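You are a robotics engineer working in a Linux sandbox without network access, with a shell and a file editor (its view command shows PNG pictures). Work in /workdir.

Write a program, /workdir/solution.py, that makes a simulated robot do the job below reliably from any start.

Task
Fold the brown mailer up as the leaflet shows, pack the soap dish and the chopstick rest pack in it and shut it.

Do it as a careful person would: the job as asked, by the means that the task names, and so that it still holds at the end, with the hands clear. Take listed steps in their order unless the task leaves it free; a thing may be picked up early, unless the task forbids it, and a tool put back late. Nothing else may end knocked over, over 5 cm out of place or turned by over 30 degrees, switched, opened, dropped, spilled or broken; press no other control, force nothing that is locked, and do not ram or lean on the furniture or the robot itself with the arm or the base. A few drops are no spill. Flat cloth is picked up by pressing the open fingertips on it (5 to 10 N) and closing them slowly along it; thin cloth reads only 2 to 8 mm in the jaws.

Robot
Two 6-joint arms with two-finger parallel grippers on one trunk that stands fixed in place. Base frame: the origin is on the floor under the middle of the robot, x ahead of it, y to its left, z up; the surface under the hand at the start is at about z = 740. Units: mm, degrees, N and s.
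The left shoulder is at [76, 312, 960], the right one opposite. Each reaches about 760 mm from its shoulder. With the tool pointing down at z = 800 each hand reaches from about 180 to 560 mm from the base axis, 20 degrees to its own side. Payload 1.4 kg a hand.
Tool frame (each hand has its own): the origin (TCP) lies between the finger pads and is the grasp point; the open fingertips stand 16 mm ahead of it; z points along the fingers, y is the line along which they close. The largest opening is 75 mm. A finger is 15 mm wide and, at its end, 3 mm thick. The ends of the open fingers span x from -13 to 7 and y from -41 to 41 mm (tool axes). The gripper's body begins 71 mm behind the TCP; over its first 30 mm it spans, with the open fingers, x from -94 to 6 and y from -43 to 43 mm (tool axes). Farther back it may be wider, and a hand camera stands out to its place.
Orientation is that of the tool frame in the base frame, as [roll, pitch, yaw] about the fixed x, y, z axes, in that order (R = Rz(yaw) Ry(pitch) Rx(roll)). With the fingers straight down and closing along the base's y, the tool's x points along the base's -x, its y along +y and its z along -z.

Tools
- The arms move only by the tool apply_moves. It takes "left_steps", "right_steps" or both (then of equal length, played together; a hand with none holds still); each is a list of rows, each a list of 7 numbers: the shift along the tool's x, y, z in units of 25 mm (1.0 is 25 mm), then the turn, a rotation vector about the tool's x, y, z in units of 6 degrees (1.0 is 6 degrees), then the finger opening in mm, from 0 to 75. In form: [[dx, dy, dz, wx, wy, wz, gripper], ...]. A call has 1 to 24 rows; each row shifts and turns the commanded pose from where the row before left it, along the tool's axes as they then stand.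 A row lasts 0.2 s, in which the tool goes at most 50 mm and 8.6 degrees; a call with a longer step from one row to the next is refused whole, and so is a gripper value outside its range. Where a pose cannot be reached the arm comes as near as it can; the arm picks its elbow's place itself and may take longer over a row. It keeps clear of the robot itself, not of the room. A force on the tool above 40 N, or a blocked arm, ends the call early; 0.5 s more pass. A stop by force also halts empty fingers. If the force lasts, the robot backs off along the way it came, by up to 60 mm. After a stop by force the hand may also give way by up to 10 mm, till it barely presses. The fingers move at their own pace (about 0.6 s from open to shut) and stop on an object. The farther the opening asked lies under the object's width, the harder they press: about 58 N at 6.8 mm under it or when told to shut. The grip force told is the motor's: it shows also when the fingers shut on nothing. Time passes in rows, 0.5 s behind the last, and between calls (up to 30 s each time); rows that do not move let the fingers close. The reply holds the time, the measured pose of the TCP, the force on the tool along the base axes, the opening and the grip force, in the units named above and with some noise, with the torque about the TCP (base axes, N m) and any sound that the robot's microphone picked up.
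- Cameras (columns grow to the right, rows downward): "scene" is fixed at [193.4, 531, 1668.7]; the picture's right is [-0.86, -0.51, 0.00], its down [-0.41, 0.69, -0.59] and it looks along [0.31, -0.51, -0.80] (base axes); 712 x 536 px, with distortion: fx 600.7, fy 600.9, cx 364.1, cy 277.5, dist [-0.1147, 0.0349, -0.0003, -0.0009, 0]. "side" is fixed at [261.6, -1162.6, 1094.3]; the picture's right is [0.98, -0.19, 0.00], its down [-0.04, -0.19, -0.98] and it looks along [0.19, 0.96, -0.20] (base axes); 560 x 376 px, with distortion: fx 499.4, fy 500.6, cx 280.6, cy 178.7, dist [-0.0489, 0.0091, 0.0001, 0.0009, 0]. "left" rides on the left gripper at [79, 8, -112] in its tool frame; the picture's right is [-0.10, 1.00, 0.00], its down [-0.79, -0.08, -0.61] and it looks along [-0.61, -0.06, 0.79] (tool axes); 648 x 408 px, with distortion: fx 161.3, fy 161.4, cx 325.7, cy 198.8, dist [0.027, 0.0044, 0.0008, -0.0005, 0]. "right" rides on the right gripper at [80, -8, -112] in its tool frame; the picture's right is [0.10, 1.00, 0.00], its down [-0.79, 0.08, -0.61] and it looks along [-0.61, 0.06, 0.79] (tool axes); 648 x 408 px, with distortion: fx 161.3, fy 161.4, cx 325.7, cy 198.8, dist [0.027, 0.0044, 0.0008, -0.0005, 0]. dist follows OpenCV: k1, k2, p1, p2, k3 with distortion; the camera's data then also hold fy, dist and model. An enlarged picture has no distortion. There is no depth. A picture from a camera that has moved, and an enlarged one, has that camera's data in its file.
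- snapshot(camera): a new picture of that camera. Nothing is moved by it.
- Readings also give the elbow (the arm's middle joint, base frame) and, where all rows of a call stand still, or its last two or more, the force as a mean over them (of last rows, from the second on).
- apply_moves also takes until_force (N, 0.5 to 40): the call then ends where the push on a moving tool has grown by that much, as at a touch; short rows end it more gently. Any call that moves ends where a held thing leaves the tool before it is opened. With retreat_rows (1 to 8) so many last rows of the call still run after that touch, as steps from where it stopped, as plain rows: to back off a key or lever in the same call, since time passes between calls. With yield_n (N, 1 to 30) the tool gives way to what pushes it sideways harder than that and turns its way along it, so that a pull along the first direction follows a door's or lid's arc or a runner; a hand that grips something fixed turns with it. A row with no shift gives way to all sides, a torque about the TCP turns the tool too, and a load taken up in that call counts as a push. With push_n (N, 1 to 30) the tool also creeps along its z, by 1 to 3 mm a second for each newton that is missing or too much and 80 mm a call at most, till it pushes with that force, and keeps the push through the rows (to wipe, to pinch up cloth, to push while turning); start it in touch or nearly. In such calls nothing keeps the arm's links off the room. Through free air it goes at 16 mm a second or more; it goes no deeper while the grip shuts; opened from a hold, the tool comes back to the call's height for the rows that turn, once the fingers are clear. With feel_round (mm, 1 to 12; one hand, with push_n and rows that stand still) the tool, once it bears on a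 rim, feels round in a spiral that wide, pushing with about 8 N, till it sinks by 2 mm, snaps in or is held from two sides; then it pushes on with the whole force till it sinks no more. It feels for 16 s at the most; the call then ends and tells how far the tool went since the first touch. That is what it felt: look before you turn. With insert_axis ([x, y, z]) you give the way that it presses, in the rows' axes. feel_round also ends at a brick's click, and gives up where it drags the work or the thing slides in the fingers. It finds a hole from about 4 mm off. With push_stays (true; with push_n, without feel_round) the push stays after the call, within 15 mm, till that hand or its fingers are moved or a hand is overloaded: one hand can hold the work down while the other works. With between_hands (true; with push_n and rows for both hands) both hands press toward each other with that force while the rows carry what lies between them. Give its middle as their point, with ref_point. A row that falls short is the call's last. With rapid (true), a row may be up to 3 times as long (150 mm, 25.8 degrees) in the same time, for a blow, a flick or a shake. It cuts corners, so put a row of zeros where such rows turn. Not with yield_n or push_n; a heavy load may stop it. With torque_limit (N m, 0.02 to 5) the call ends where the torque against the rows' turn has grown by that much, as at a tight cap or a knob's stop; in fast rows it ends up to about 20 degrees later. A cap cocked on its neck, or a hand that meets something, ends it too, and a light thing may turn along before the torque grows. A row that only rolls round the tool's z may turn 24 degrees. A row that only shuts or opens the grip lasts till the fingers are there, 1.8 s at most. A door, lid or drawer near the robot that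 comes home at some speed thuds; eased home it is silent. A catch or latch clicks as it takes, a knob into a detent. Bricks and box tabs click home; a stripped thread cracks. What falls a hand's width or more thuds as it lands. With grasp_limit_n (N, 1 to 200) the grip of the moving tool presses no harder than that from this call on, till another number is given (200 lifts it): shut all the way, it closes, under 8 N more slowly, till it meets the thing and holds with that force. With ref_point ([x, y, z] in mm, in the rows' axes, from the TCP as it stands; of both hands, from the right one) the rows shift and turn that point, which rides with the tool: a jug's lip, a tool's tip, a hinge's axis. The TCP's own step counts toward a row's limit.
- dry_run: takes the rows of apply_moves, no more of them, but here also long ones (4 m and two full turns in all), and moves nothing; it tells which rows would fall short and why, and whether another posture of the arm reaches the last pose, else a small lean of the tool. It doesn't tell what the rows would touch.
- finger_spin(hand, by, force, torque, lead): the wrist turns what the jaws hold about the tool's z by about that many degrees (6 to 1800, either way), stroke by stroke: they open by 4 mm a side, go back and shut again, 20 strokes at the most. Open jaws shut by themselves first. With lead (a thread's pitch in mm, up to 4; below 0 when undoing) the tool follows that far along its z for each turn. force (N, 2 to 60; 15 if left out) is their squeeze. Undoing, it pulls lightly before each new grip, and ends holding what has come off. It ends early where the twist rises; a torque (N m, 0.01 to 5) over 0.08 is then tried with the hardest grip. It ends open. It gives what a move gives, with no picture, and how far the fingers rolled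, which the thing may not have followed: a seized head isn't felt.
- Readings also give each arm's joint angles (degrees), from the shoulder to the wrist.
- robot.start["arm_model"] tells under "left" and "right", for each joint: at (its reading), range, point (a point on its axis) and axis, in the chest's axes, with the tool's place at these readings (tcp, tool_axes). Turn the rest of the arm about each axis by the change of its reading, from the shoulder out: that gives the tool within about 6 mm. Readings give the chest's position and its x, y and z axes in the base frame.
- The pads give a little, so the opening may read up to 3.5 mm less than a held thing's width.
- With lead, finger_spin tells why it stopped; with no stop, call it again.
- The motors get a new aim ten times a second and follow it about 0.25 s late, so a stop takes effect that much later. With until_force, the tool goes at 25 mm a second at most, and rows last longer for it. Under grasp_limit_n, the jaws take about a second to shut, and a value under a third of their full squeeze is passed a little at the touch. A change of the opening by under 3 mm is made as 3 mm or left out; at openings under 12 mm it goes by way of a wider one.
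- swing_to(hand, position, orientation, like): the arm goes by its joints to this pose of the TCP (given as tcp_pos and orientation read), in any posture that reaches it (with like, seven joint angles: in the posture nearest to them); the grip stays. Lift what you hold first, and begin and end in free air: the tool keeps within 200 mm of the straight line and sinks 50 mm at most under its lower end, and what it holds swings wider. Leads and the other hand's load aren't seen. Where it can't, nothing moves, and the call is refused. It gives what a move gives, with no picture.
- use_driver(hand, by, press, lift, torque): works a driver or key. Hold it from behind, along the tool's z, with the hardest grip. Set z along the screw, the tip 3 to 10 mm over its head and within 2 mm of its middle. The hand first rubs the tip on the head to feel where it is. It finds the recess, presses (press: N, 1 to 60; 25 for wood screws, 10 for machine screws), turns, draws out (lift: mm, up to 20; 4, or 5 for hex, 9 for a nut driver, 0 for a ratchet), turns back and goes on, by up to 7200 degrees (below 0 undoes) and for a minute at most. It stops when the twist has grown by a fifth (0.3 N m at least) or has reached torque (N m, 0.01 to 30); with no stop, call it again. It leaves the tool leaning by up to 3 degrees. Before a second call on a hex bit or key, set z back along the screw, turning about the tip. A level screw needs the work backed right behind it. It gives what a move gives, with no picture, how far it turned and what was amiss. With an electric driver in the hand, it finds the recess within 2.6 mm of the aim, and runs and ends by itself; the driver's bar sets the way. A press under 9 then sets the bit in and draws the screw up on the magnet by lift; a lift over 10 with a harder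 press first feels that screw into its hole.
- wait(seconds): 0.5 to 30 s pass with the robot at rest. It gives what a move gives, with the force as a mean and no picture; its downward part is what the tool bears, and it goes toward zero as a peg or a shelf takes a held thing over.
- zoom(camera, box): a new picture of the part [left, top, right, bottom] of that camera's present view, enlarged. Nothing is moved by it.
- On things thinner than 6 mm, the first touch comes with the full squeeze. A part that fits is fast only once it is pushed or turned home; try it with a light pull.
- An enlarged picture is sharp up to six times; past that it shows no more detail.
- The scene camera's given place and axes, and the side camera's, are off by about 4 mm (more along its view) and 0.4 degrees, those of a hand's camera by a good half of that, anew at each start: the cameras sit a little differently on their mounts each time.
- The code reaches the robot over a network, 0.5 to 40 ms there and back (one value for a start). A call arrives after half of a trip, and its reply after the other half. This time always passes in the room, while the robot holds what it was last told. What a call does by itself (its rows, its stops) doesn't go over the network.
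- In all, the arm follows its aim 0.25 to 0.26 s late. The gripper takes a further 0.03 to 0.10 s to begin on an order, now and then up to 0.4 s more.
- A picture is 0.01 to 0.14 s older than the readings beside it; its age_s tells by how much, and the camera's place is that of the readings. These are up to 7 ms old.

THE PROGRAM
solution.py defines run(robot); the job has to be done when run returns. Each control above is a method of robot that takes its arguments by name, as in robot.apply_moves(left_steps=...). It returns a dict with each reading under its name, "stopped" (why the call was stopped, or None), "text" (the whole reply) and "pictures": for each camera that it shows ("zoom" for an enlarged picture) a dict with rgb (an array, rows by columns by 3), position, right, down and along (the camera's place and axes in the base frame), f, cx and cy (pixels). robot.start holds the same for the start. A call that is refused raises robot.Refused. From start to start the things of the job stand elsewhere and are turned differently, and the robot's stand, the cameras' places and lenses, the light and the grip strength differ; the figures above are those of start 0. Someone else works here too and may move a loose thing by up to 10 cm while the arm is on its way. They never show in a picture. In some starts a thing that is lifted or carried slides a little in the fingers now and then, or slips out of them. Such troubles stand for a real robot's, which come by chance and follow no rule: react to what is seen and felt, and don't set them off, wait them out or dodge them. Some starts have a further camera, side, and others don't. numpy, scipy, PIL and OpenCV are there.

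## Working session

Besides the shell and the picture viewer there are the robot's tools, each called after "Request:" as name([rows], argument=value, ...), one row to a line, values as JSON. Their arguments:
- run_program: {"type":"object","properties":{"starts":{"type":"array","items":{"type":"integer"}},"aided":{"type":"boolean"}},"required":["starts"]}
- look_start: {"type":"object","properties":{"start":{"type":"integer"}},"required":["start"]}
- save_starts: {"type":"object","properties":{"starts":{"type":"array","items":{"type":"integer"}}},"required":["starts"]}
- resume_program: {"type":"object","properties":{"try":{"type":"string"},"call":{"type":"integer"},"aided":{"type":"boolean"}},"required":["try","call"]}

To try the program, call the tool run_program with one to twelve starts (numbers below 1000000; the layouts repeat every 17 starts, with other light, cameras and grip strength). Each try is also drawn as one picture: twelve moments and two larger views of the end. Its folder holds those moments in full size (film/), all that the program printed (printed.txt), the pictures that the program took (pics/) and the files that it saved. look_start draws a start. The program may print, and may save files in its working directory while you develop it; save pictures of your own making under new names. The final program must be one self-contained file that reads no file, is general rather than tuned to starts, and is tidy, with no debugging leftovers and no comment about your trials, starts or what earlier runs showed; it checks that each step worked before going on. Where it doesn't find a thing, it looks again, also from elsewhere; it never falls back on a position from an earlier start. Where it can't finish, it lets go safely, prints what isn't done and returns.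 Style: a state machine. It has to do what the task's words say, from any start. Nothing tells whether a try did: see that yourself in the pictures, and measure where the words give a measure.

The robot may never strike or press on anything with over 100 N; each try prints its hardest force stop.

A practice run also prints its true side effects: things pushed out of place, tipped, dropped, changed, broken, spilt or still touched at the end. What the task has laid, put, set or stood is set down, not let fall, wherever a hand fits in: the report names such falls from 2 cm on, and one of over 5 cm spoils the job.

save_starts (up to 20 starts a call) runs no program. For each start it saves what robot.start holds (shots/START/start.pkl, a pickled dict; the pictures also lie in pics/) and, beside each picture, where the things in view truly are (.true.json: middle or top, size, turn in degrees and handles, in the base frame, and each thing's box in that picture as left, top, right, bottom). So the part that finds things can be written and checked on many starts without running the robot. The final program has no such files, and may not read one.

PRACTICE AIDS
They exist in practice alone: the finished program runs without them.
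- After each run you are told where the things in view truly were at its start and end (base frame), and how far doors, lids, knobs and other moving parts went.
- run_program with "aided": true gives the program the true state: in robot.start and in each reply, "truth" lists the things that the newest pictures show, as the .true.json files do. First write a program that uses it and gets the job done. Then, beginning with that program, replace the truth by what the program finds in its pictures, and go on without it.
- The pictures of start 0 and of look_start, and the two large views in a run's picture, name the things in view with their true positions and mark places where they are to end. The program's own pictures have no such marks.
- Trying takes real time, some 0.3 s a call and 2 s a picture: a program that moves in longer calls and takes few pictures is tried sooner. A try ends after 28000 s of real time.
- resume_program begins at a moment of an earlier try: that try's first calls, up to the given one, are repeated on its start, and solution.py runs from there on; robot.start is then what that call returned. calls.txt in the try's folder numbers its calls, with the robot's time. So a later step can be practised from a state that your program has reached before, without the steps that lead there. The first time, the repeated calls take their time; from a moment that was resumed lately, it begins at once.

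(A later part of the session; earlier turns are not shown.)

```bash
cd /workdir && cat src/base.py src/model.py src/rig.py
```

```text
import copy
import itertools
import math
import re
import time

import cv2
import numpy as np
from scipy import ndimage, optimize
from scipy.spatial.transform import Rotation

HANDS = ("left", "right")
TABLE = 740.0
X, Y, Z = np.eye(3)


def vec(*a):
    return np.array(a, float)


def unit(v):
    v = np.asarray(v, float)
    return v / np.linalg.norm(v)


def rot(axis, deg):
    return cv2.Rodrigues(unit(axis) * math.radians(deg))[0]


def rotvec(R):
    """Rotation vector of R in degrees."""
    return np.degrees(Rotation.from_matrix(R).as_rotvec())


def from_rotvec(w):
    return cv2.Rodrigues(np.radians(np.asarray(w, float)))[0]


def frame(R=None, p=(0, 0, 0)):
    T = np.eye(4)
    if R is not None:
        T[:3, :3] = R
    T[:3, 3] = p
    return T


def inv(T):
    return frame(T[:3, :3].T, -T[:3, :3].T @ T[:3, 3])


def apply(T, pts):
    return np.asarray(pts, float) @ T[:3, :3].T + T[:3, 3]


def about(point, axis, deg):
    R = rot(axis, deg)
    return frame(R, np.asarray(point, float) - R @ point)


def blend(A, B, s):
    R = A[:3, :3] @ from_rotvec(s * rotvec(A[:3, :3].T @ B[:3, :3]))
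    return frame(R, A[:3, 3] + s * (B[:3, 3] - A[:3, 3]))


def wrap(deg):
    return (deg + 180) % 360 - 180


def sin(deg):
    return np.sin(np.radians(deg))


def cos(deg):
    return np.cos(np.radians(deg))


def atan2(y, x):
    return np.degrees(np.arctan2(y, x))


def yaw_of(T):
    return atan2(T[1, 0], T[0, 0])


def shifted(T, d):
    return frame(T[:3, :3], T[:3, 3] + d)


class Kinematics:
    """Forward and inverse kinematics of one arm, from the model that the robot gives."""

    USED = [0, 1, 3, 4, 5, 6]

    def __init__(self, start, hand):
        model = start["arm_model"][hand]
        self.side = 1 if hand == "right" else -1
        self.chest = frame(Rotation.from_matrix(np.array(start["chest axes"]).T).as_matrix(), start["chest position"])
        self.at, self.range, self.points, self.axes = (np.array(model[key], float)[self.USED]
                                                       for key in ("at", "range", "point", "axis"))
        self.tool = frame(Rotation.from_matrix(np.array(model["tool_axes"]).T).as_matrix(), model["tcp"])
        tool, points, _ = self.chain(vec(0, 0, 90, 90, 90, 0))
        tool, (self.base, self.shoulder, elbow, knuckle, roll, _) = inv(self.chest) @ tool, apply(inv(self.chest), points)
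        self.upper, self.fore = np.linalg.norm(elbow - self.shoulder), np.linalg.norm(knuckle - elbow)
        self.crook = atan2(knuckle[2] - elbow[2], knuckle[0] - elbow[0])
        self.link = knuckle[2] - roll[2]
        self.wrist = apply(inv(tool), knuckle - self.link * Z)

    def chain(self, q):
        """The tool's pose, and a point on each joint's axis with that axis."""
        T, points, axes = self.chest, [], []
        for p, a, d in zip(self.points, self.axes, q - self.at):
            points.append(apply(T, p))
            axes.append(T[:3, :3] @ unit(a))
            T = T @ about(p, a, d)
        return T @ self.tool, np.array(points), np.array(axes)

    def solve(self, T):
        """Joint angles for tool poses, and the degrees left to the nearest limit (below 0: out of reach)."""
        T = inv(self.chest) @ T
        x, z, wrist = T[..., :3, 0], T[..., :3, 2], T[..., :3, :3] @ self.wrist + T[..., :3, 3]
        out = (wrist - self.base) * (1, 1, 0)
        radius = np.linalg.norm(out, axis=-1)
        out = out / radius[..., None]
        pitch = atan2(np.sum(z * out, -1), z[..., 2]) % 360
        swing = -np.degrees(np.arcsin(np.sum(z * np.cross(Z, out), -1).clip(-1, 1)))
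        axis = cos(pitch)[..., None] * out - sin(pitch)[..., None] * Z
        roll = atan2(np.sum(np.cross(axis, x) * z, -1), np.sum(axis * x, -1))
        ahead = radius - (self.shoulder - self.base)[0] - self.link * sin(pitch)
        up = wrist[..., 2] - self.shoulder[2] - self.link * cos(pitch)
        stretch = (ahead ** 2 + up ** 2 - self.upper ** 2 - self.fore ** 2) / (2 * self.upper * self.fore)
        bend = np.degrees(np.arccos(stretch.clip(-1, 1)))
        lift = atan2(ahead, up) - atan2(self.fore * sin(bend), self.upper + self.fore * cos(bend))
        q = np.stack([self.side * atan2(out[..., 1], out[..., 0]), lift, bend + self.crook,
                      pitch - lift - bend - self.crook, 90 + self.side * swing, self.side * roll], -1)
        room = np.minimum(q - self.range[:, 0], self.range[:, 1] - q).min(-1)
        return q, np.minimum(room, (bend - 15) / 2)


# The mailer, in its own frame: x along its length, y toward the lid, z up from the table.
CARD = 2.8


def mirrored(points):
    return [(-u, v) for u, v in reversed(points)]


def make_panels():
    """name -> (parent, a point on the crease, the crease's axis, outline on the flat blank)."""
    def both(half):
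        return half + mirrored(half)

    notch = [(10.4 * math.sin(a), -117.5 + 10.4 * math.cos(a)) for a in np.radians([15, 52, 90])]
    panels = {
        "floor": (None, (0, 0), X, both([(98.3, -57.5), (98.3, 57.5)])),
        "front": ("floor", (0, -57.5), -X, both(notch + [(95.2, -117.5), (95.2, -57.5)])),
        "back": ("floor", (0, 57.5), X, both([(95.2, 57.5), (95.2, 117.6)])),
        "lid": ("back", (0, 117.6), X, both([(87.4, 117.6), (87.4, 229.6)])),
        "tuck": ("lid", (0, 229.3), X, both([(82.7, 229.6), (82.7, 261.5), (81.0, 270.0), (76.2, 277.1),
                                             (69.1, 281.8), (60.7, 283.5)])),
    }
    ear = [(95.2, 61.1), (144.6, 61.1), (148.6, 65.0), (148.6, 99.8), (123.9, 113.8), (95.2, 116.0)]
    tab = [(223.3, 19.6), (226.3, 21.6), (226.3, 39.0), (223.3, 41.0)]
    sides = {
        "front_ear": ("front", 95.0, [(u, -v) for u, v in reversed(ear)]),
        "back_ear": ("back", 95.0, ear),
        "outer": ("floor", 98.3, [(98.3, -57.5), (103.5, -59.0), (158.6, -59.0),
                                  (158.6, 59.0), (103.5, 59.0), (98.3, 57.5)]),
        "top": ("outer", 158.3, [(158.6, -55.2), (165.0, -55.0), (165.0, 55.0), (158.6, 55.2)]),
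        "inner": ("top", 165.0, [(165.0, -55.0), (223.3, -51.8)] + [(u, -v) for u, v in reversed(tab)] + tab
                  + [(223.3, 51.8), (165.0, 55.0)]),
        "wing": ("lid", 87.0, [(87.4, 120.9), (95.7, 122.3), (104.3, 126.3), (113.0, 133.0), (120.7, 141.6),
                               (129.0, 153.3), (138.3, 167.3), (138.3, 205.2), (87.4, 223.0)]),
    }
    for sign, tag in ((1, "R"), (-1, "L")):
        for name, (parent, u, outline) in sides.items():
            panels[name + tag] = (parent + tag if parent in sides else parent, (sign * u, 0), -sign * Y,
                                  outline if sign > 0 else mirrored(outline))
    return panels


PANELS = make_panels()
CREASES = [name for name in PANELS if name != "floor"]
FOLDS = [name for name in CREASES if not name.startswith("top")]
SLOTS = [[(a * 89.6, b * 18.3), (a * 89.6, b * 42.3), (a * 94.2, b * 42.3), (a * 94.2, b * 18.3)][::a * b]
         for a in (1, -1) for b in (1, -1)]


def panel_frames(angles):
    """For each panel, the motion that takes it from the flat blank to its folded place."""
    frames = {"floor": np.eye(4)}
    for name in CREASES:
        parent, point, axis, _ = PANELS[name]
        frames[name] = frames[parent] @ about(vec(*point, CARD / 2), axis, angles.get(name, 0.0))
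    return frames


class View:
    """A picture with its camera."""

    def __init__(self, picture):
        self.rgb = np.ascontiguousarray(picture["rgb"], np.uint8)
        axes = np.array([picture["right"], picture["down"], picture["along"]], float).T
        self.pose = frame(Rotation.from_matrix(axes).as_matrix(), picture["position"])
        self.f = vec(picture["f"], picture.get("fy", picture["f"]))
        self.c = vec(picture["cx"], picture["cy"])
        self.dist = np.array(picture.get("dist", np.zeros(5)), float)
        self.size = vec(self.rgb.shape[1], self.rgb.shape[0])
        self.covered = np.zeros(self.rgb.shape[:2], bool)
        self.given, self.pivot, self.offset = self.pose.copy(), self.pose[:3, 3].copy(), np.zeros(6)
        self.doubt = np.diag(vec(4, 4, 4, 0.4, 0.4, 0.4) ** 2)

    def distort(self, n):
        k1, k2, p1, p2, k3 = self.dist
        x, y = n[..., 0], n[..., 1]
        r = x * x + y * y
        g = 1 + r * (k1 + r * (k2 + r * k3))
        return np.stack([x * g + 2 * p1 * x * y + p2 * (r + 2 * x * x),
                         y * g + p1 * (r + 2 * y * y) + 2 * p2 * x * y], -1)

    def pixels(self, local):
        """Pixels of points given in the camera's own frame."""
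        return self.distort(local[..., :2] / np.maximum(local[..., 2:], 1.0)) * self.f + self.c

    def project(self, points):
        return self.pixels(apply(inv(self.pose), points))

    def rays(self, px):
        d = (np.asarray(px, float) - self.c) / self.f
        n = d.copy()
        for _ in range(25):
            n = n + 0.6 * (d - self.distort(n))
        return np.concatenate([n, np.ones_like(n[..., :1])], -1) @ self.pose[:3, :3].T

    def on_plane(self, px, z):
        r = self.rays(px)
        return self.pose[:3, 3] + r * ((z - self.pose[2, 3]) / r[..., 2:])


TIP = frame(None, (0, 0, 16))
DOWN = np.diag([-1.0, 1.0, -1.0])
GIVE = np.degrees(1 / vec(80, 80, 80, 20, 20, 20))    # degrees that each joint yields to one N m
DRAG = vec(0.15, 0.45, 0.5, 0.3, 0.15, 0.25)          # degrees that each joint trails by friction


class Trouble(Exception):
    """A step did not work."""


class Aim:
    """A pose for the fingertips, with the opening and the force and torque (N mm) that they are to exert there."""

    def __init__(self, pose, grip=None, force=(0, 0, 0), torque=(0, 0, 0), pace=30.0):
        self.pose, self.grip, self.pace = pose, grip, pace
        self.force, self.torque = np.array(force, float), np.array(torque, float)


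def attitude(heading, lean=0.0, roll=0.0, sway=0.0):
    """Tool axes: fingers down, rolled about themselves, tips leaning ahead (and swayed left), then headed."""
    return rot(Z, heading) @ rot(X, sway) @ rot(Y, -lean) @ rot(Z, roll) @ DOWN


def pad_at(R, point, width, facing):
    """The fingertips' pose that puts the end of one pad, the one that faces this way, at the point."""
    return frame(R, point + np.sign(R[:, 1] @ facing) * R[:, 1] * width / 2)


def rod(a, b, radius):
    along = unit(b - a)
    across = unit(np.cross(along, X if abs(along[0]) < 0.8 else Y))
    return np.array([end + rot(along, turn) @ across * radius for end in (a, b) for turn in range(0, 360, 45)])


class Arm:
    """One arm: its readings, its calibration, and the rows that take its fingertips along a path."""

    def __init__(self, start, hand):
        self.hand = hand
        self.kin = Kinematics(start, hand)
        self.side = self.kin.side
        self.bias, self.sag, self.mount = np.zeros(6), np.zeros(3), np.zeros(6)
        self.read(start)
        self.rest()
        self.camera = inv(self.reading) @ View(start["pictures"][hand]).pose

    def read(self, reply):
        R = Rotation.from_euler("xyz", reply[self.hand + "_orientation"], degrees=True).as_matrix()
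        self.reading = frame(R, reply[self.hand + "_tcp_pos"])
        self.q = self.kin.solve(self.reading)[0]
        self.force = np.array(reply[self.hand + "_ft_force"], float)
        self.width = float(np.clip(reply[self.hand + "_grip_width"], 0, 75))

    def rest(self):
        """Take the measured pose as the commanded one, as the robot does after a stop."""
        self.command, self.q_aim, self.trim = self.reading.copy(), self.q.copy(), np.zeros(6)
        self.aim = Aim(self.tip, self.width)

    def error(self, q):
        """How far the joints truly are from their readings: an offset, and a sag under the hand's weight."""
        _, points, axes = self.kin.chain(q)
        hand = points[5] + 80 * self.side * axes[5]
        levers = np.einsum("ni,ni->n", np.cross(hand - points[1:4], -Z), axes[1:4]) / 1000
        return self.bias + np.r_[0, self.sag * levers, 0, 0]

    @property
    def tool(self):
        return self.kin.chain(self.q + self.error(self.q))[0]

    @property
    def tip(self):
        return self.tool @ TIP

    def room(self, poses):
        """Degrees left to the nearest joint limit in the worst of these fingertip poses."""
        return float(self.kin.solve(np.array(poses) @ inv(TIP))[1].min())

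    def bearing(self, point):
        """Heading and distance of a point from the arm's base."""
        x, y, _ = point - apply(self.kin.chest, self.kin.base)
        return atan2(y, x), math.hypot(x, y)

    def hulls(self):
        """Convex bodies that enclose the arm."""
        tool, points, axes = self.kin.chain(self.q + self.error(self.q))
        links = [rod(points[1], points[2], 50), rod(points[2], points[3], 62), rod(points[3], points[5], 45),
                 rod(points[4] + 55 * axes[4], points[4] - 55 * axes[4], 38)]
        return [apply(tool, hull) for hull in hand_hulls(self.width)] + links

    def row(self, aim):
        """The row that leads to this aim, allowing for the joints' friction and softness."""
        q = self.kin.solve(aim.pose @ inv(TIP))[0]
        q = q - self.error(q)
        step = q - self.q_aim
        self.trim += (DRAG * np.sign(step) - self.trim) * (1 - np.exp(-np.abs(step) / 0.3))
        _, points, axes = self.kin.chain(q)
        torque = np.einsum("ni,ni->n", np.cross(aim.pose[:3, 3] - points, aim.force) + aim.torque, axes) / 1000
        command = self.kin.chain(q + self.trim + GIVE * torque)[0]
        change = inv(self.command) @ command
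        excess = max(np.linalg.norm(change[:3, 3]) / 49, np.linalg.norm(rotvec(change[:3, :3])) / 8.5, 1.0)
        command = blend(self.command, command, 1 / excess)
        change = inv(self.command) @ command
        self.command, self.q_aim, self.aim = command, q, aim
        return [float(x) for x in (*change[:3, 3] / 25, *rotvec(change[:3, :3]) / 6, np.clip(aim.grip, 0, 75))]

    def spread(self, aims):
        """Fill in the aims so that each is one row from the last."""
        out, last = [], self.aim
        for aim in aims:
            grip = last.grip if aim.grip is None else aim.grip
            push = np.linalg.norm(aim.force - last.force)
            turn = np.linalg.norm(rotvec(last.pose[:3, :3].T @ aim.pose[:3, :3]))
            count = max(1, math.ceil(max(np.linalg.norm(aim.pose[:3, 3] - last.pose[:3, 3]) / aim.pace,
                                         (turn + push) / 6.0, push / 3.0) - 1e-6))
            out += [Aim(blend(last.pose, aim.pose, s), grip, last.force + s * (aim.force - last.force),
                        last.torque + s * (aim.torque - last.torque)) for s in np.arange(1, count + 1) / count]
            last = out[-1]
        return out

    def route(self, goal, grip=None, height=0.0):
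        """Aims that lead to the goal at no less than this height, turning the way that the joints allow."""
        ends = [shifted(T, max(0.0, TABLE + height - T[2, 3]) * Z) for T in (self.aim.pose, goal)]
        a, b = self.kin.solve(np.array(ends) @ inv(TIP))[0]
        count = math.ceil(max(np.abs(b - a).max() / 20, np.linalg.norm(ends[1][:3, 3] - ends[0][:3, 3]) / 120, 1))
        between = []
        for s in np.arange(1, count) / count:
            swung = self.kin.chain(a + s * (b - a))[0] @ TIP
            straight = frame(swung[:3, :3], blend(*ends, s)[:3, 3])
            between.append(straight if self.room([straight]) > 3 else swung)
        return [Aim(ends[0])] + [Aim(T, grip, pace=40) for T in between + [ends[1]]] + [Aim(goal, grip)]


class Rig:
    """The robot with both arms and its cameras."""

    def __init__(self, robot):
        self.robot = robot
        self.arms = {hand: Arm(robot.start, hand) for hand in HANDS}
        self.fixed = {name: View(picture) for name, picture in robot.start["pictures"].items() if name not in HANDS}
        self.calibrated = False
        self.heard = ""

    def send(self, rows, squeeze):
        """Play rows; tells how many were played, which is fewer where the jaws lost touch with what they held."""
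        options = {"grasp_limit_n": squeeze} if squeeze else {}
        reply = self.robot.apply_moves(**{hand + "_steps": steps for hand, steps in rows.items()}, **options)
        for arm in self.arms.values():
            arm.read(reply)
            if "now the measured one" in reply["text"]:
                arm.rest()
        self.heard += reply["text"]
        let_go = re.search(r"row (\d+).*left the tool", reply["stopped"] or "")
        if let_go:
            return int(let_go[1])
        if reply["stopped"] or "out of reach" in reply["text"]:
            raise Trouble(reply["stopped"] or "a pose was out of reach")
        return max(map(len, rows.values()))

    def move(self, paths, squeeze=None):
        """Play a list of aims for each of the given arms, together; squeeze limits the grip force from now on."""
        paths = {arm: arm.spread(aims) for arm, aims in paths.items()}
        for arm, path in paths.items():
            if arm.room([aim.pose for aim in path]) < min(0.0, arm.room([arm.aim.pose]) - 1):
                raise Trouble(f"the {arm.hand} hand cannot reach {np.round(path[-1].pose[:3, 3])}")
        standing = {arm: [arm.aim] for arm in self.arms.values()}
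        done, count = 0, max(map(len, paths.values()))
        while done < count:
            rows = range(done, min(done + 24, count))
            done += self.send({arm.hand: [arm.row(path[min(i, len(path) - 1)]) for i in rows] for arm, path in paths.items()}, squeeze)
            if done < rows.stop:
                paths = {**standing, **paths}

    def settle(self, *arms):
        """In free air, nudge the joints until the readings are at the aim."""
        for _ in range(3):
            rows = {}
            for arm in arms:
                miss, aim = np.linalg.norm(arm.tip[:3, 3] - arm.aim.pose[:3, 3]), arm.aim
                if miss > 14:
                    arm.rest()
                elif miss > 1.2:
                    arm.trim += 0.6 * np.clip(arm.q_aim - arm.q, -1, 1)
                if miss > 1.2:
                    rows[arm.hand] = [arm.row(aim)]
            if not rows:
                break
            self.send(rows, None)

    def view(self, camera, around=None):
        """A new picture, enlarged around some points if given, with its pose corrected and the arms marked in it."""
        if around is None:
            view = View(self.robot.snapshot(camera=camera)["pictures"][camera])
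        else:
            whole = self.fixed[camera]
            px = whole.project(around)
            half = whole.size * np.clip((np.ptp(px, axis=0) / whole.size).max() / 2 + 0.03, 0.12, 0.5)
            middle = np.clip((px.min(0) + px.max(0)) / 2, half, whole.size - half)
            box = [int(x) for x in (*(middle - half), *(middle + half))]
            view = View(self.robot.zoom(camera=camera, box=box)["pictures"]["zoom"])
        view.name = camera
        if camera in HANDS:
            arm = self.arms[camera]
            view.given = arm.tool @ twist(arm.camera[:3, 3], arm.mount) @ arm.camera
            view.pivot = arm.tip[:3, 3]
            mm, degrees = (1.2, 0.35) if self.calibrated else (8, 4)
            loaded = 1 + np.linalg.norm(arm.aim.force) / 6
            view.doubt = np.diag(np.repeat([mm * loaded, degrees * loaded], 3) ** 2)
        else:
            view.given = twist(view.pivot, self.fixed[camera].offset) @ view.pose
            if self.calibrated:
                view.doubt = np.diag(np.repeat([0.4, 0.02], 3) ** 2)
        view.pose = view.given.copy()
        for arm in self.arms.values():
            stalk = [rod(apply(arm.tool, (0, 0, -124)), apply(arm.tool, (105, 0, -124)), 18)]
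            cover(view, arm.hulls()[:-4] if arm.hand == camera else arm.hulls() + stalk, 3)
        return view

    def calibrate(self, sightings, pose):
        """Find the joints' and cameras' errors from views of the flat blank, each fitted to the given pose.

        A sighting is a fitted view with the joint readings at its time. Returns the blank's corrected pose.
        """
        start = {"left": 0, "right": 15, **{name: 36 + 6 * i for i, name in enumerate(self.fixed)}}
        arm_prior = [2.5] * 6 + [1.5] * 3 + [2.0] * 3 + [0.25] * 3
        prior = np.array(arm_prior * 2 + [30, 30, 1, 0.01, 0.01, 10] + [4, 4, 4, 0.4, 0.4, 0.4] * len(self.fixed))

        def take(x):
            for hand, arm in self.arms.items():
                arm.bias, arm.sag, arm.mount = np.split(x[start[hand]:start[hand] + 15], [6, 9])
            for name, whole in self.fixed.items():
                whole.offset = x[start[name]:start[name] + 6]
            return twist(pose[:3, 3], x[30:36])

        def misfit(x):
            shift, out = take(x), [x / prior]
            for view, q in sightings:
                if view.name in HANDS:
                    arm = self.arms[view.name]
                    camera = arm.kin.chain(q + arm.error(q))[0] @ twist(arm.camera[:3, 3], arm.mount) @ arm.camera
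                    centre, scale = view.pivot, np.repeat([0.7, 0.2], 3)
                else:
                    camera = twist(view.pivot, self.fixed[view.name].offset) @ view.given
                    centre, scale = pose[:3, 3], np.repeat([0.3, 0.3], 3)
                gap = shift @ view.pose @ inv(camera)
                out.append(np.r_[apply(gap, centre) - centre, rotvec(gap[:3, :3])] / scale)
            return np.concatenate(out)

        x = np.zeros(len(prior))
        J = np.array([misfit(d) for d in np.eye(len(x)) * 0.01]).T * 100 - 100 * misfit(x)[:, None]
        for _ in range(5):
            x = x - np.linalg.lstsq(J, misfit(x), rcond=None)[0]
        self.calibrated = np.sqrt(np.mean(misfit(x)[len(x):] ** 2)) < 2.0
        shift = take(x * self.calibrated)
        for arm in self.arms.values():
            arm.aim = Aim(arm.kin.chain(arm.q_aim + arm.error(arm.q_aim))[0] @ TIP, arm.aim.grip)
        if not self.calibrated:
            raise Trouble("the views of the blank do not agree")
        return shift @ pose
```

```bash
cd /workdir && cat src/fit.py src/find.py
```

```text
NAMES = list(PANELS)
RASTER_ORIGIN = vec(-240, -130)
FLAT = [15, 15, 0.01, 0.01, 0.01, 5]    # how far the pose of a mailer that lies on the table may be off


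def make_raster():
    """The flat blank at 2 px a millimetre; each pixel holds its panel's number plus one."""
    raster = np.zeros((860, 960), np.uint8)
    shapes = [(PANELS[name][3], i + 1) for i, name in enumerate(NAMES)] + [(slot, 0) for slot in SLOTS]
    for outline, value in shapes:
        cv2.fillPoly(raster, [np.round((np.array(outline) - RASTER_ORIGIN) * 2).astype(np.int32)], value)
    return raster


RASTER = make_raster()


def panel_at(uv):
    """Number of the panel at these places of the flat blank, or -1."""
    ij = np.round((np.nan_to_num(uv).clip(-999, 999) - RASTER_ORIGIN) * 2).astype(int)
    return RASTER[ij[..., 1].clip(0, RASTER.shape[0] - 1), ij[..., 0].clip(0, RASTER.shape[1] - 1)].astype(int) - 1


def make_rim():
    """Points along all outlines: panel, place, outward normal, and the panel beyond a crease (-1 at a cut)."""
    rows = []
    for i, name in enumerate(NAMES):
        for outline in [PANELS[name][3]] + (SLOTS if name == "floor" else []):
            corners = np.array(outline, float)
            for a, b in zip(corners, np.roll(corners, -1, 0)):
                count = int(np.linalg.norm(b - a) / 4 + 0.3)
                for s in (np.arange(count) + 0.5) / max(count, 1):
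                    p, n = a + s * (b - a), unit([b[1] - a[1], a[0] - b[0]])
                    if panel_at(p + 1.2 * n) == i:
                        n = -n
                    rows.append([i, *p, *n, panel_at(p + 1.2 * n)])
    rows = np.array(rows)
    return rows[:, 0].astype(int), rows[:, 1:3], rows[:, 3:5], rows[:, 5].astype(int)


RIM_PANEL, RIM_AT, RIM_OUT, RIM_BEYOND = make_rim()


def carried_by(crease):
    """Which panels move when this crease is folded."""
    def moves(name):
        return name is not None and (name == crease or moves(PANELS[name][0]))
    return np.array([moves(name) for name in NAMES])


CARRIED = {name: carried_by(name) for name in NAMES}


def hidden(points, own, frames, eye):
    """Which of the points lie behind another panel, seen from the eye."""
    out = np.zeros(len(points), bool)
    for i, T in enumerate(frames):
        back = inv(T)
        p, e = apply(back, points) - Z * CARD / 2, apply(back, eye) - Z * CARD / 2
        across = (p[:, 2] * e[2] < 0) & (own != i) & (np.abs(p[:, 2]) > 0.5)
        s = p[across, 2:] / (p[across, 2:] - e[2])
        out[across] |= panel_at((p[across] + s * (e - p[across]))[:, :2]) == i
    return out


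def hand_hulls(grip):
    """Convex parts of a gripper in its tool frame."""
    def slab(x0, x1, y0, y1, z):
        return [(x, y, z) for x in (x0, x1) for y in (y0, y1)]

    parts = []
    for s in (1, -1):
        y = s * grip / 2
        levels = [slab(-6, 5, y, y + 3 * s, 16), slab(-13, 7, y, y + 7 * s, 0),
                  slab(-46, 7, y, y + 21 * s, -42), slab(-94, 7, y, y + 27 * s, -62), slab(-94, 7, y, y + 27 * s, -72)]
        parts += [a + b for a, b in zip(levels, levels[1:])]
    parts.append(slab(-94, 7, -45, 45, -70) + slab(-94, 7, -45, 45, -96))
    ring = [(-44 + 33 * math.cos(a), 33 * math.sin(a)) for a in np.radians(np.arange(0, 360, 45))]
    parts.append([(x, y, z) for x, y in ring for z in (-96, -215)])
    return [np.array(part, float) for part in parts]


def chroma(rgb):
    log = np.log(rgb.astype(np.float32) + 6)
    return np.stack([log[..., 0] - log[..., 1], log[..., 1] - log[..., 2]], -1)


def sample(image, px):
    px = np.asarray(px, np.float32)
    return cv2.remap(image, px[..., 0], px[..., 1], cv2.INTER_LINEAR, borderMode=cv2.BORDER_REPLICATE)


def cover(view, hulls, margin):
    """Mark what these convex bodies hide in the view."""
    mask = np.zeros(view.rgb.shape[:2], np.uint8)
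    for hull in hulls:
        local = apply(inv(view.pose), hull)
        near, far = local[local[:, 2] < 12], local[local[:, 2] >= 12]
        cuts = [a + (b - a) * (12 - a[2]) / (b[2] - a[2]) for a in near for b in far]
        if len(far):
            local = np.vstack([far] + cuts)
            n = local[:, :2] / local[:, 2:]
            scale = np.maximum(1, np.linalg.norm(n, axis=1, keepdims=True) / np.linalg.norm(view.c / view.f))
            px = view.distort(n / scale) * scale * view.f + view.c
            cv2.fillConvexPoly(mask, cv2.convexHull(np.round(px).astype(np.int32)), 1)
    view.covered |= cv2.dilate(mask, np.ones((2 * margin + 1,) * 2, np.uint8)) > 0


def in_sight(view, points, border=4):
    """Pixels of the points, and which of them lie in the picture and clear of the robot."""
    local = apply(inv(view.pose), points)
    px = view.pixels(local)
    ok = (local[:, 2] > 15) & np.all((px > border) & (px < view.size - 1 - border), 1)
    ok &= np.all(np.abs(local[:, :2] * view.f / np.maximum(local[:, 2:], 1) + view.c - px) < 200, 1)
    ij = px[ok].round().astype(int)
    ok[ok] = ~view.covered[ij[:, 1], ij[:, 0]]
    return px, ok


class Mailer:
    """Where the mailer lies and how far each crease is folded."""

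    def __init__(self, pose, angles=None):
        self.pose = pose.copy()
        self.angles = {name: 0.0 for name in CREASES}
        self.angles.update(angles or {})

    def copy(self, **angles):
        """The mailer with other angles; a wall's top strip bends along with its inner wall."""
        tops = {"top" + name[-1]: angle for name, angle in angles.items() if name.startswith("inner")}
        return Mailer(self.pose, {**self.angles, **tops, **angles})

    def frames(self):
        frames = panel_frames(self.angles)
        return np.array([self.pose @ frames[name] for name in NAMES])

    def point(self, name, u, v):
        """Where a point of a panel's outer face now lies."""
        return apply(self.frames()[NAMES.index(name)], (u, v, 0))

    def hulls(self):
        return [apply(T, [(u, v, z) for u, v in PANELS[name][3] for z in (0, CARD)])
                for name, T in zip(NAMES, self.frames())]

    def knee(self, tag):
        """How far a side's inner wall is folded from its outer wall."""
        return self.angles["top" + tag] + self.angles["inner" + tag]

    @property
    def yaw(self):
        return yaw_of(self.pose)


def facing_points(frames, panels, uv, eye):
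    """Points on the faces that the panels turn to the eye, and how squarely the eye sees them."""
    T = frames[panels]
    side = np.einsum("ni,ni->n", T[:, :3, 2], eye - T[:, :3, 3]) - CARD / 2
    local = np.column_stack([uv, np.where(side > 0, CARD, 0.0)])
    points = np.einsum("nij,nj->ni", T[:, :3, :3], local) + T[:, :3, 3]
    return points, np.abs(side) / np.linalg.norm(points - eye, axis=1)


GRID = np.stack(np.meshgrid(np.arange(-222.0, 225, 6), np.arange(-114.0, 283, 6)), -1).reshape(-1, 2)
GRID = GRID[np.all([panel_at(GRID + d) >= 0 for d in ((0, 0), (3, 0), (-3, 0), (0, 3), (0, -3))], 0)]
GRID_PANEL = panel_at(GRID)


def learn_card(view, mailer):
    """Take the card's colour from where the mailer should be, and rate each pixel by it."""
    smooth = cv2.GaussianBlur(view.rgb.astype(np.float32), (0, 0), 0.7)
    tint, light = chroma(smooth), smooth.mean(2)
    px, ok = in_sight(view, facing_points(mailer.frames(), GRID_PANEL, GRID, view.pose[:3, 3])[0])
    ij = px[ok].round().astype(int)
    tints, lights = tint[ij[:, 1], ij[:, 0]], light[ij[:, 1], ij[:, 0]]
    brown = (tints[:, 0] > 0.04) & (tints[:, 1] > 0.17) & (lights > 35)
    centre, level = vec(0.22, 0.36), 130.0
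    if brown.sum() > 20:
        centre, level = np.median(tints[brown], 0), np.percentile(lights[brown], 75)
    d = tint - centre
    d = np.where(d > 0, d / 2, d)
    view.card = (np.exp(-(np.sum(d * d, -1) / 0.13 ** 2) ** 2) * np.clip(light / level * 8 - 1.2, 0, 1)).astype(np.float32)
    view.tone = (np.sqrt(smooth / level)).astype(np.float32)


def rim_in_view(view, frames, panels):
    """The panels' outline points that the view should show: numbers, places, pixels, normals and weights."""
    eye = view.pose[:3, 3]
    points, square = facing_points(frames, RIM_PANEL, RIM_AT, eye)
    px, ok = in_sight(view, points)
    folded = np.einsum("ni,ni->n", frames[RIM_PANEL, :3, 2], frames[RIM_BEYOND, :3, 2]) < 0.7
    outside = np.einsum("ni,ni->n", frames[RIM_PANEL, :3, 2], eye - points) < 0
    ok &= panels[RIM_PANEL] & (square > 0.06) & ((RIM_BEYOND < 0) | (folded & outside))
    ok[ok] = ~hidden(points[ok], RIM_PANEL[ok], frames, eye)
    index = np.flatnonzero(ok)
    points, px, R, out = points[ok], px[ok], frames[RIM_PANEL[ok], :3, :2], RIM_OUT[ok]
    along = view.project(points + np.einsum("nij,nj->ni", R, out[:, ::-1] * (1, -1))) - px
    outward = view.project(points + np.einsum("nij,nj->ni", R, out)) - px
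    length = np.linalg.norm(along, axis=1) + 1e-9
    normal = along[:, ::-1] * (1, -1) / length[:, None]
    normal *= np.sign(np.sum(normal * outward, 1))[:, None]
    return index, points, px, normal, np.minimum(1.0, length)


def edge_strength(view, px, normal, reach):
    """How much each place along the normals looks like the end of a card face."""
    steps = np.arange(-reach - 3, reach + 3.01, 0.5)
    line = px[:, None] + steps[None, :, None] * normal[:, None]
    along = normal[:, None, ::-1] * (1, -1)
    tone = sum(sample(view.tone, line + s * along) for s in (-1.2, 0, 1.2)) / 3
    card = sample(view.card, line)
    free = sample((~view.covered).astype(np.float32), line)
    jump = np.linalg.norm(tone[:, 8:-4] - tone[:, 4:-8], axis=2)
    return steps[6:-6], jump, np.maximum(card[:, :-12], card[:, 2:-10]) * free[:, 12:] * free[:, :-12]


def match_edges(view, px, normal, reach):
    """Distance along each normal to the likeliest edge, and the trust in it."""
    steps, jump, inside = edge_strength(view, px, normal, reach)
    peak = (jump >= np.roll(jump, 1, 1)) & (jump > np.roll(jump, -1, 1))
    peak[:, [0, -1]] = False
    score = peak * inside * np.clip((jump - 0.025) / 0.08, 0, 1)
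    best = np.argmax(score * np.exp(-0.5 * (steps / (0.7 * reach)) ** 2), 1).clip(1, len(steps) - 2)
    rows = np.arange(len(px))
    a, b, c = jump[rows, best - 1], jump[rows, best], jump[rows, best + 1]
    shift = np.clip(0.5 * (a - c) / np.minimum(a - 2 * b + c, -1e-6), -1, 1)
    return steps[best] + 0.5 * shift, score[rows, best]


def twist(centre, x):
    """A small motion: a shift, and a turn in degrees about the centre."""
    R = from_rotvec(x[3:])
    return frame(R, centre - R @ centre + x[:3])


def fit_mailer(views, guess, slack, loose, reaches=(14, 14, 10, 10, 7, 5, 4, 3, 3), panels=CARRIED["floor"]):
    """Fit the mailer's pose, its loose creases and the cameras' poses to the edges in the views.

    slack holds how far the pose may be off (mm and degrees), loose the same for each crease, and
    view.doubt the covariance of each camera's pose. Returns the mailer; the views are corrected in place.
    """
    creases = list(loose)
    first = 6 + len(creases)
    n = first + 6 * len(views)
    prior = np.zeros((n, n))
    prior[:first, :first] = np.diag(1 / np.r_[slack, [loose[c] for c in creases]] ** 2)
    for k, view in enumerate(views):
        prior[first + 6 * k:first + 6 * k + 6, first + 6 * k:first + 6 * k + 6] = np.linalg.inv(view.doubt)
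    x = np.zeros(n)
    for k, view in enumerate(views):
        x[first + 6 * k:first + 6 * k + 6] = view.offset
    mailer = guess.copy()
    for reach in reaches:
        frames = mailer.frames()
        H, g = prior.copy(), -prior @ x
        found, sought = np.zeros(len(NAMES)), np.zeros(len(NAMES))
        for k, view in enumerate(views):
            index, points, px, normal, share = rim_in_view(view, frames, panels)
            if len(index) == 0:
                continue
            gap, trust = match_edges(view, px, normal, reach)
            slope = np.stack([np.sum((view.project(points + 0.1 * d) - px) * normal, 1) * 10 for d in (X, Y, Z)], 1)
            J = np.zeros((len(index), n))
            J[:, :3], J[:, 3:6] = slope, np.radians(np.cross(points - mailer.pose[:3, 3], slope))
            for j, name in enumerate(creases):
                T = frames[NAMES.index(name)]
                arm = points - apply(T, vec(*PANELS[name][1], CARD / 2))
                swing = np.radians(np.cross(T[:3, :3] @ PANELS[name][2], arm))
                J[:, 6 + j] = np.sum(swing * slope, 1) * CARRIED[name][RIM_PANEL[index]]
            c = first + 6 * k
            J[:, c:c + 3], J[:, c + 3:c + 6] = -slope, -np.radians(np.cross(points - view.pivot, slope))
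            noise = 0.7 + 0.3 * reach
            weight = share * trust / (1 + (gap / (0.25 * reach)) ** 2) / noise ** 2
            weight *= np.where(RIM_BEYOND[index] < 0, 1.0, 0.3)
            H += J.T @ (J * weight[:, None])
            g += J.T @ (weight * gap)
            good = share * (trust > 0.3) * (np.abs(gap) < 1.5)
            found += np.bincount(RIM_PANEL[index], good, len(NAMES))
            sought += np.bincount(RIM_PANEL[index], share, len(NAMES))
        x += np.linalg.solve(H, g)
        mailer = Mailer(twist(guess.pose[:3, 3], x[:6]) @ guess.pose, guess.angles)
        for j, name in enumerate(creases):
            mailer.angles[name] += x[6 + j]
        for k, view in enumerate(views):
            view.offset = x[first + 6 * k:first + 6 * k + 6].copy()
            view.pose = twist(view.pivot, view.offset) @ view.given
    mailer.spread = dict(zip(creases, np.sqrt(np.diag(np.linalg.inv(H)))[6:first]))
    mailer.found, mailer.sought = dict(zip(NAMES, found)), dict(zip(NAMES, sought))
    mailer.quality = found.sum() / max(sought.sum(), 1.0)
    return mailer


def edge_support(view, mailer, panels):
    """How well the edges in the view bear out the outlines of these panels."""
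    index, _, px, normal, share = rim_in_view(view, mailer.frames(), panels)
    if len(index) == 0:
        return 0.0
    gap, trust = match_edges(view, px, normal, 5)
    return float(np.sum(share * (trust * np.exp(-0.5 * (gap / 2.5) ** 2) - 0.3)))


def track(views, guess, unsure):
    """Fit the mailer near a guess; unsure tells for some creases by how many degrees the guess may be off."""
    def known(pending):
        return ~np.any([CARRIED[name] for name in pending] + [~CARRIED["floor"]], 0)

    pending = [name for name in CREASES if name in unsure]
    for view in views:
        learn_card(view, guess)
    mailer = fit_mailer(views, guess, FLAT, {}, (24, 18, 14, 10, 7, 5, 3), known(pending))
    while pending:
        name = pending.pop(0)
        panels = CARRIED[name] & known(pending)
        changes = np.arange(-2.5 * unsure[name], 2.51 * unsure[name], 1.5 if name.startswith(("inner", "back")) else 2.5)
        options = [mailer.copy(**{name: guess.angles[name] + change}) for change in changes]
        scores = [sum(edge_support(view, option, panels) for view in views) for option in options]
        mailer = options[int(np.argmax(scores - (changes / unsure[name]) ** 2))]
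    loose = {name: 4.0 if name in unsure else 1.5 for name in CREASES if not name.startswith("top")}
    return fit_mailer(views, mailer, [5, 5, 0.3, 0.2, 0.2, 2], loose, (7, 5, 4, 3, 3))


CELL = 4.0
MAP = np.stack(np.meshgrid(np.arange(-60, 1000, CELL), np.arange(-760, 760, CELL), indexing="ij"), -1)


def from_above(view, z):
    """The view laid on the level z, cell by cell of the map, and where it shows that level."""
    points = np.column_stack([MAP.reshape(-1, 2), np.full(MAP[..., 0].size, z)])
    px, ok = in_sight(view, points, 1)
    smooth = cv2.GaussianBlur(view.rgb.astype(np.float32), (0, 0), 0.8)
    return sample(smooth, px.reshape(MAP.shape)), ok.reshape(MAP.shape[:2])


def is_blue(rgb):
    tint = chroma(rgb)
    return (tint[..., 1] < -0.2) & (tint.sum(-1) < -0.55)


def is_table(rgb):
    tint = chroma(rgb)
    return (tint[..., 0] < -0.1) & (tint[..., 1] > -0.05) & (rgb.mean(-1) > 20)


def is_card(rgb):
    tint = chroma(rgb)
    return (tint[..., 0] > 0.06) & (tint[..., 1] > 0.2) & (tint.sum(-1) > 0.38) & (rgb.mean(-1) > 35)


def is_pale(rgb):
    return (chroma(rgb)[..., 0] > -0.08) & (rgb.mean(-1) > 90)


ITEMS = {"soap dish": (vec(94, 54, 18), is_blue), "chopstick rest pack": (vec(85, 48, 17), is_pale)}


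def best_place(votes, inside, size, yaws, allowed):
    """The pose on the table at which a shape covers the most votes and its surroundings the fewest."""
    cells = np.stack(np.meshgrid(*[np.arange(-size, size + 1, CELL)] * 2, indexing="ij"), -1)
    best = (-np.inf, None)
    for yaw in yaws:
        shape = inside(cells @ rot(Z, yaw)[:2, :2]).astype(np.float32)
        width = 2 * round(math.sqrt(shape.sum()) / 16 + 2) + 1
        pattern = 2 * shape - cv2.dilate(shape, cv2.getStructuringElement(cv2.MORPH_ELLIPSE, (width, width)))
        score = cv2.filter2D(votes, -1, pattern / np.abs(pattern).sum(), borderType=cv2.BORDER_CONSTANT)
        score[~allowed] = -np.inf
        at = np.unravel_index(np.argmax(score), score.shape)
        if score[at] > best[0]:
            best = (score[at], frame(rot(Z, yaw), (*MAP[at], TABLE)))
    return best


def vote(views, z, is_thing):
    """For each cell of the map, from 1 where the views show the thing to -1 where they show the table."""
    votes, count = np.zeros((2, *MAP.shape[:2]), np.float32)
    for view in views:
        rgb, seen = from_above(view, z)
        seen &= np.linalg.norm(MAP - view.pose[:2, 3], axis=-1) < 2.2 * (view.pose[2, 3] - z)
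        votes += seen * (is_thing(rgb).astype(np.float32) - is_table(rgb))
        count += seen
    return votes / np.maximum(count, 1)


def find_blank(views):
    """The flat blank's rough pose."""
    allowed = (MAP[..., 0] > 180) & (MAP[..., 0] < 700)
    votes = vote(views, TABLE + CARD, is_card)
    return Mailer(best_place(votes, lambda uv: panel_at(uv) >= 0, 320, range(-180, 180, 3), allowed)[1])


def relocate(view, mailer):
    """The rough pose of a partly folded mailer that has been moved, from its silhouette."""
    votes, before = vote([view], TABLE, is_card), from_above(view, TABLE)[1]
    cover(view, mailer.hulls(), 0)
    silhouette = (before & ~from_above(view, TABLE)[1]).astype(np.float32)
    centre = mailer.pose[:2, 3]
    allowed = np.linalg.norm(MAP - centre, axis=-1) < 200
    place = best_place(votes, lambda d: sample(silhouette, ((d + centre - MAP[0, 0]) / CELL)[..., ::-1]) > 0.5,
                       400, range(-60, 61, 3), allowed)[1]
    return Mailer(place @ frame(rot(Z, mailer.yaw)), mailer.angles)


def find_margins(view, mailer):
    """Where the table begins, and where the free part of it ends at the leaflet (both along x)."""
    cover(view, mailer.hulls(), 4)
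    rgb, seen = from_above(view, TABLE)
    x, y = MAP[..., 0], MAP[..., 1]
    table = ndimage.binary_opening(is_table(rgb) & seen, np.ones((3, 3))) & (np.abs(y) < 560) & (x > 160)
    edge = np.percentile(np.where(table, x, 999).min(0)[table.any(0)], 15)
    upright = ndimage.binary_opening(~is_table(rgb) & seen, np.ones((23, 23)))
    return edge, np.where(upright & (np.abs(y) < 330) & (x > edge + 300), x, 900).min()


def find_item(views, name, mailer, edge):
    """The pose of an item that lies on the table, or None."""
    size, is_item = ITEMS[name]
    for view in views:
        cover(view, mailer.hulls(), 2)
        view.thing = cv2.GaussianBlur((~is_table(cv2.GaussianBlur(view.rgb, (0, 0), 0.7))).astype(np.float32), (0, 0), 1.2)
    allowed = (MAP[..., 0] > edge) & (MAP[..., 0] < 760) & (np.abs(MAP[..., 1]) < 660)
    score, rough = best_place(vote(views, TABLE + 0.7 * size[2], is_item),
                              lambda uv: np.all(np.abs(uv) < size[:2] / 2 + 2, -1), 72, range(0, 180, 6), allowed)
    if score < 0.45:
        return None
    corners = np.array([(a, b, c) for a in (-0.5, 0.5) for b in (-0.5, 0.5) for c in (0, 1)]) * size

    def placed(x):
        return rough @ frame(rot(Z, x[2]), (x[0], x[1], 0))

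    def mismatch(x):
        total = 0.0
        for view in seeing:
            hull = cv2.convexHull(view.project(apply(placed(x), corners)).astype(np.float32))[:, 0]
            sides = np.roll(hull, -1, 0) - hull
            lengths = np.linalg.norm(sides, axis=1, keepdims=True) + 1e-6
            px = hull + np.linspace(0.15, 0.85, 12)[:, None, None] * sides
            out = 2 * sides[:, ::-1] * (1, -1) / lengths
            free = sample((~view.covered).astype(np.float32), px + out)
            total += np.sum((sample(view.thing, px + out) - sample(view.thing, px - out)) * free * lengths[:, 0])
        return total

    seeing = [view for view in views if in_sight(view, apply(rough, corners))[1].sum() >= 3]
    simplex = np.vstack([np.zeros(3), 3 * np.eye(3)])
    return placed(optimize.minimize(mismatch, simplex[0], method="Nelder-Mead",
                                    options={"initial_simplex": simplex, "xatol": 0.1, "fatol": 0.5}).x)
```

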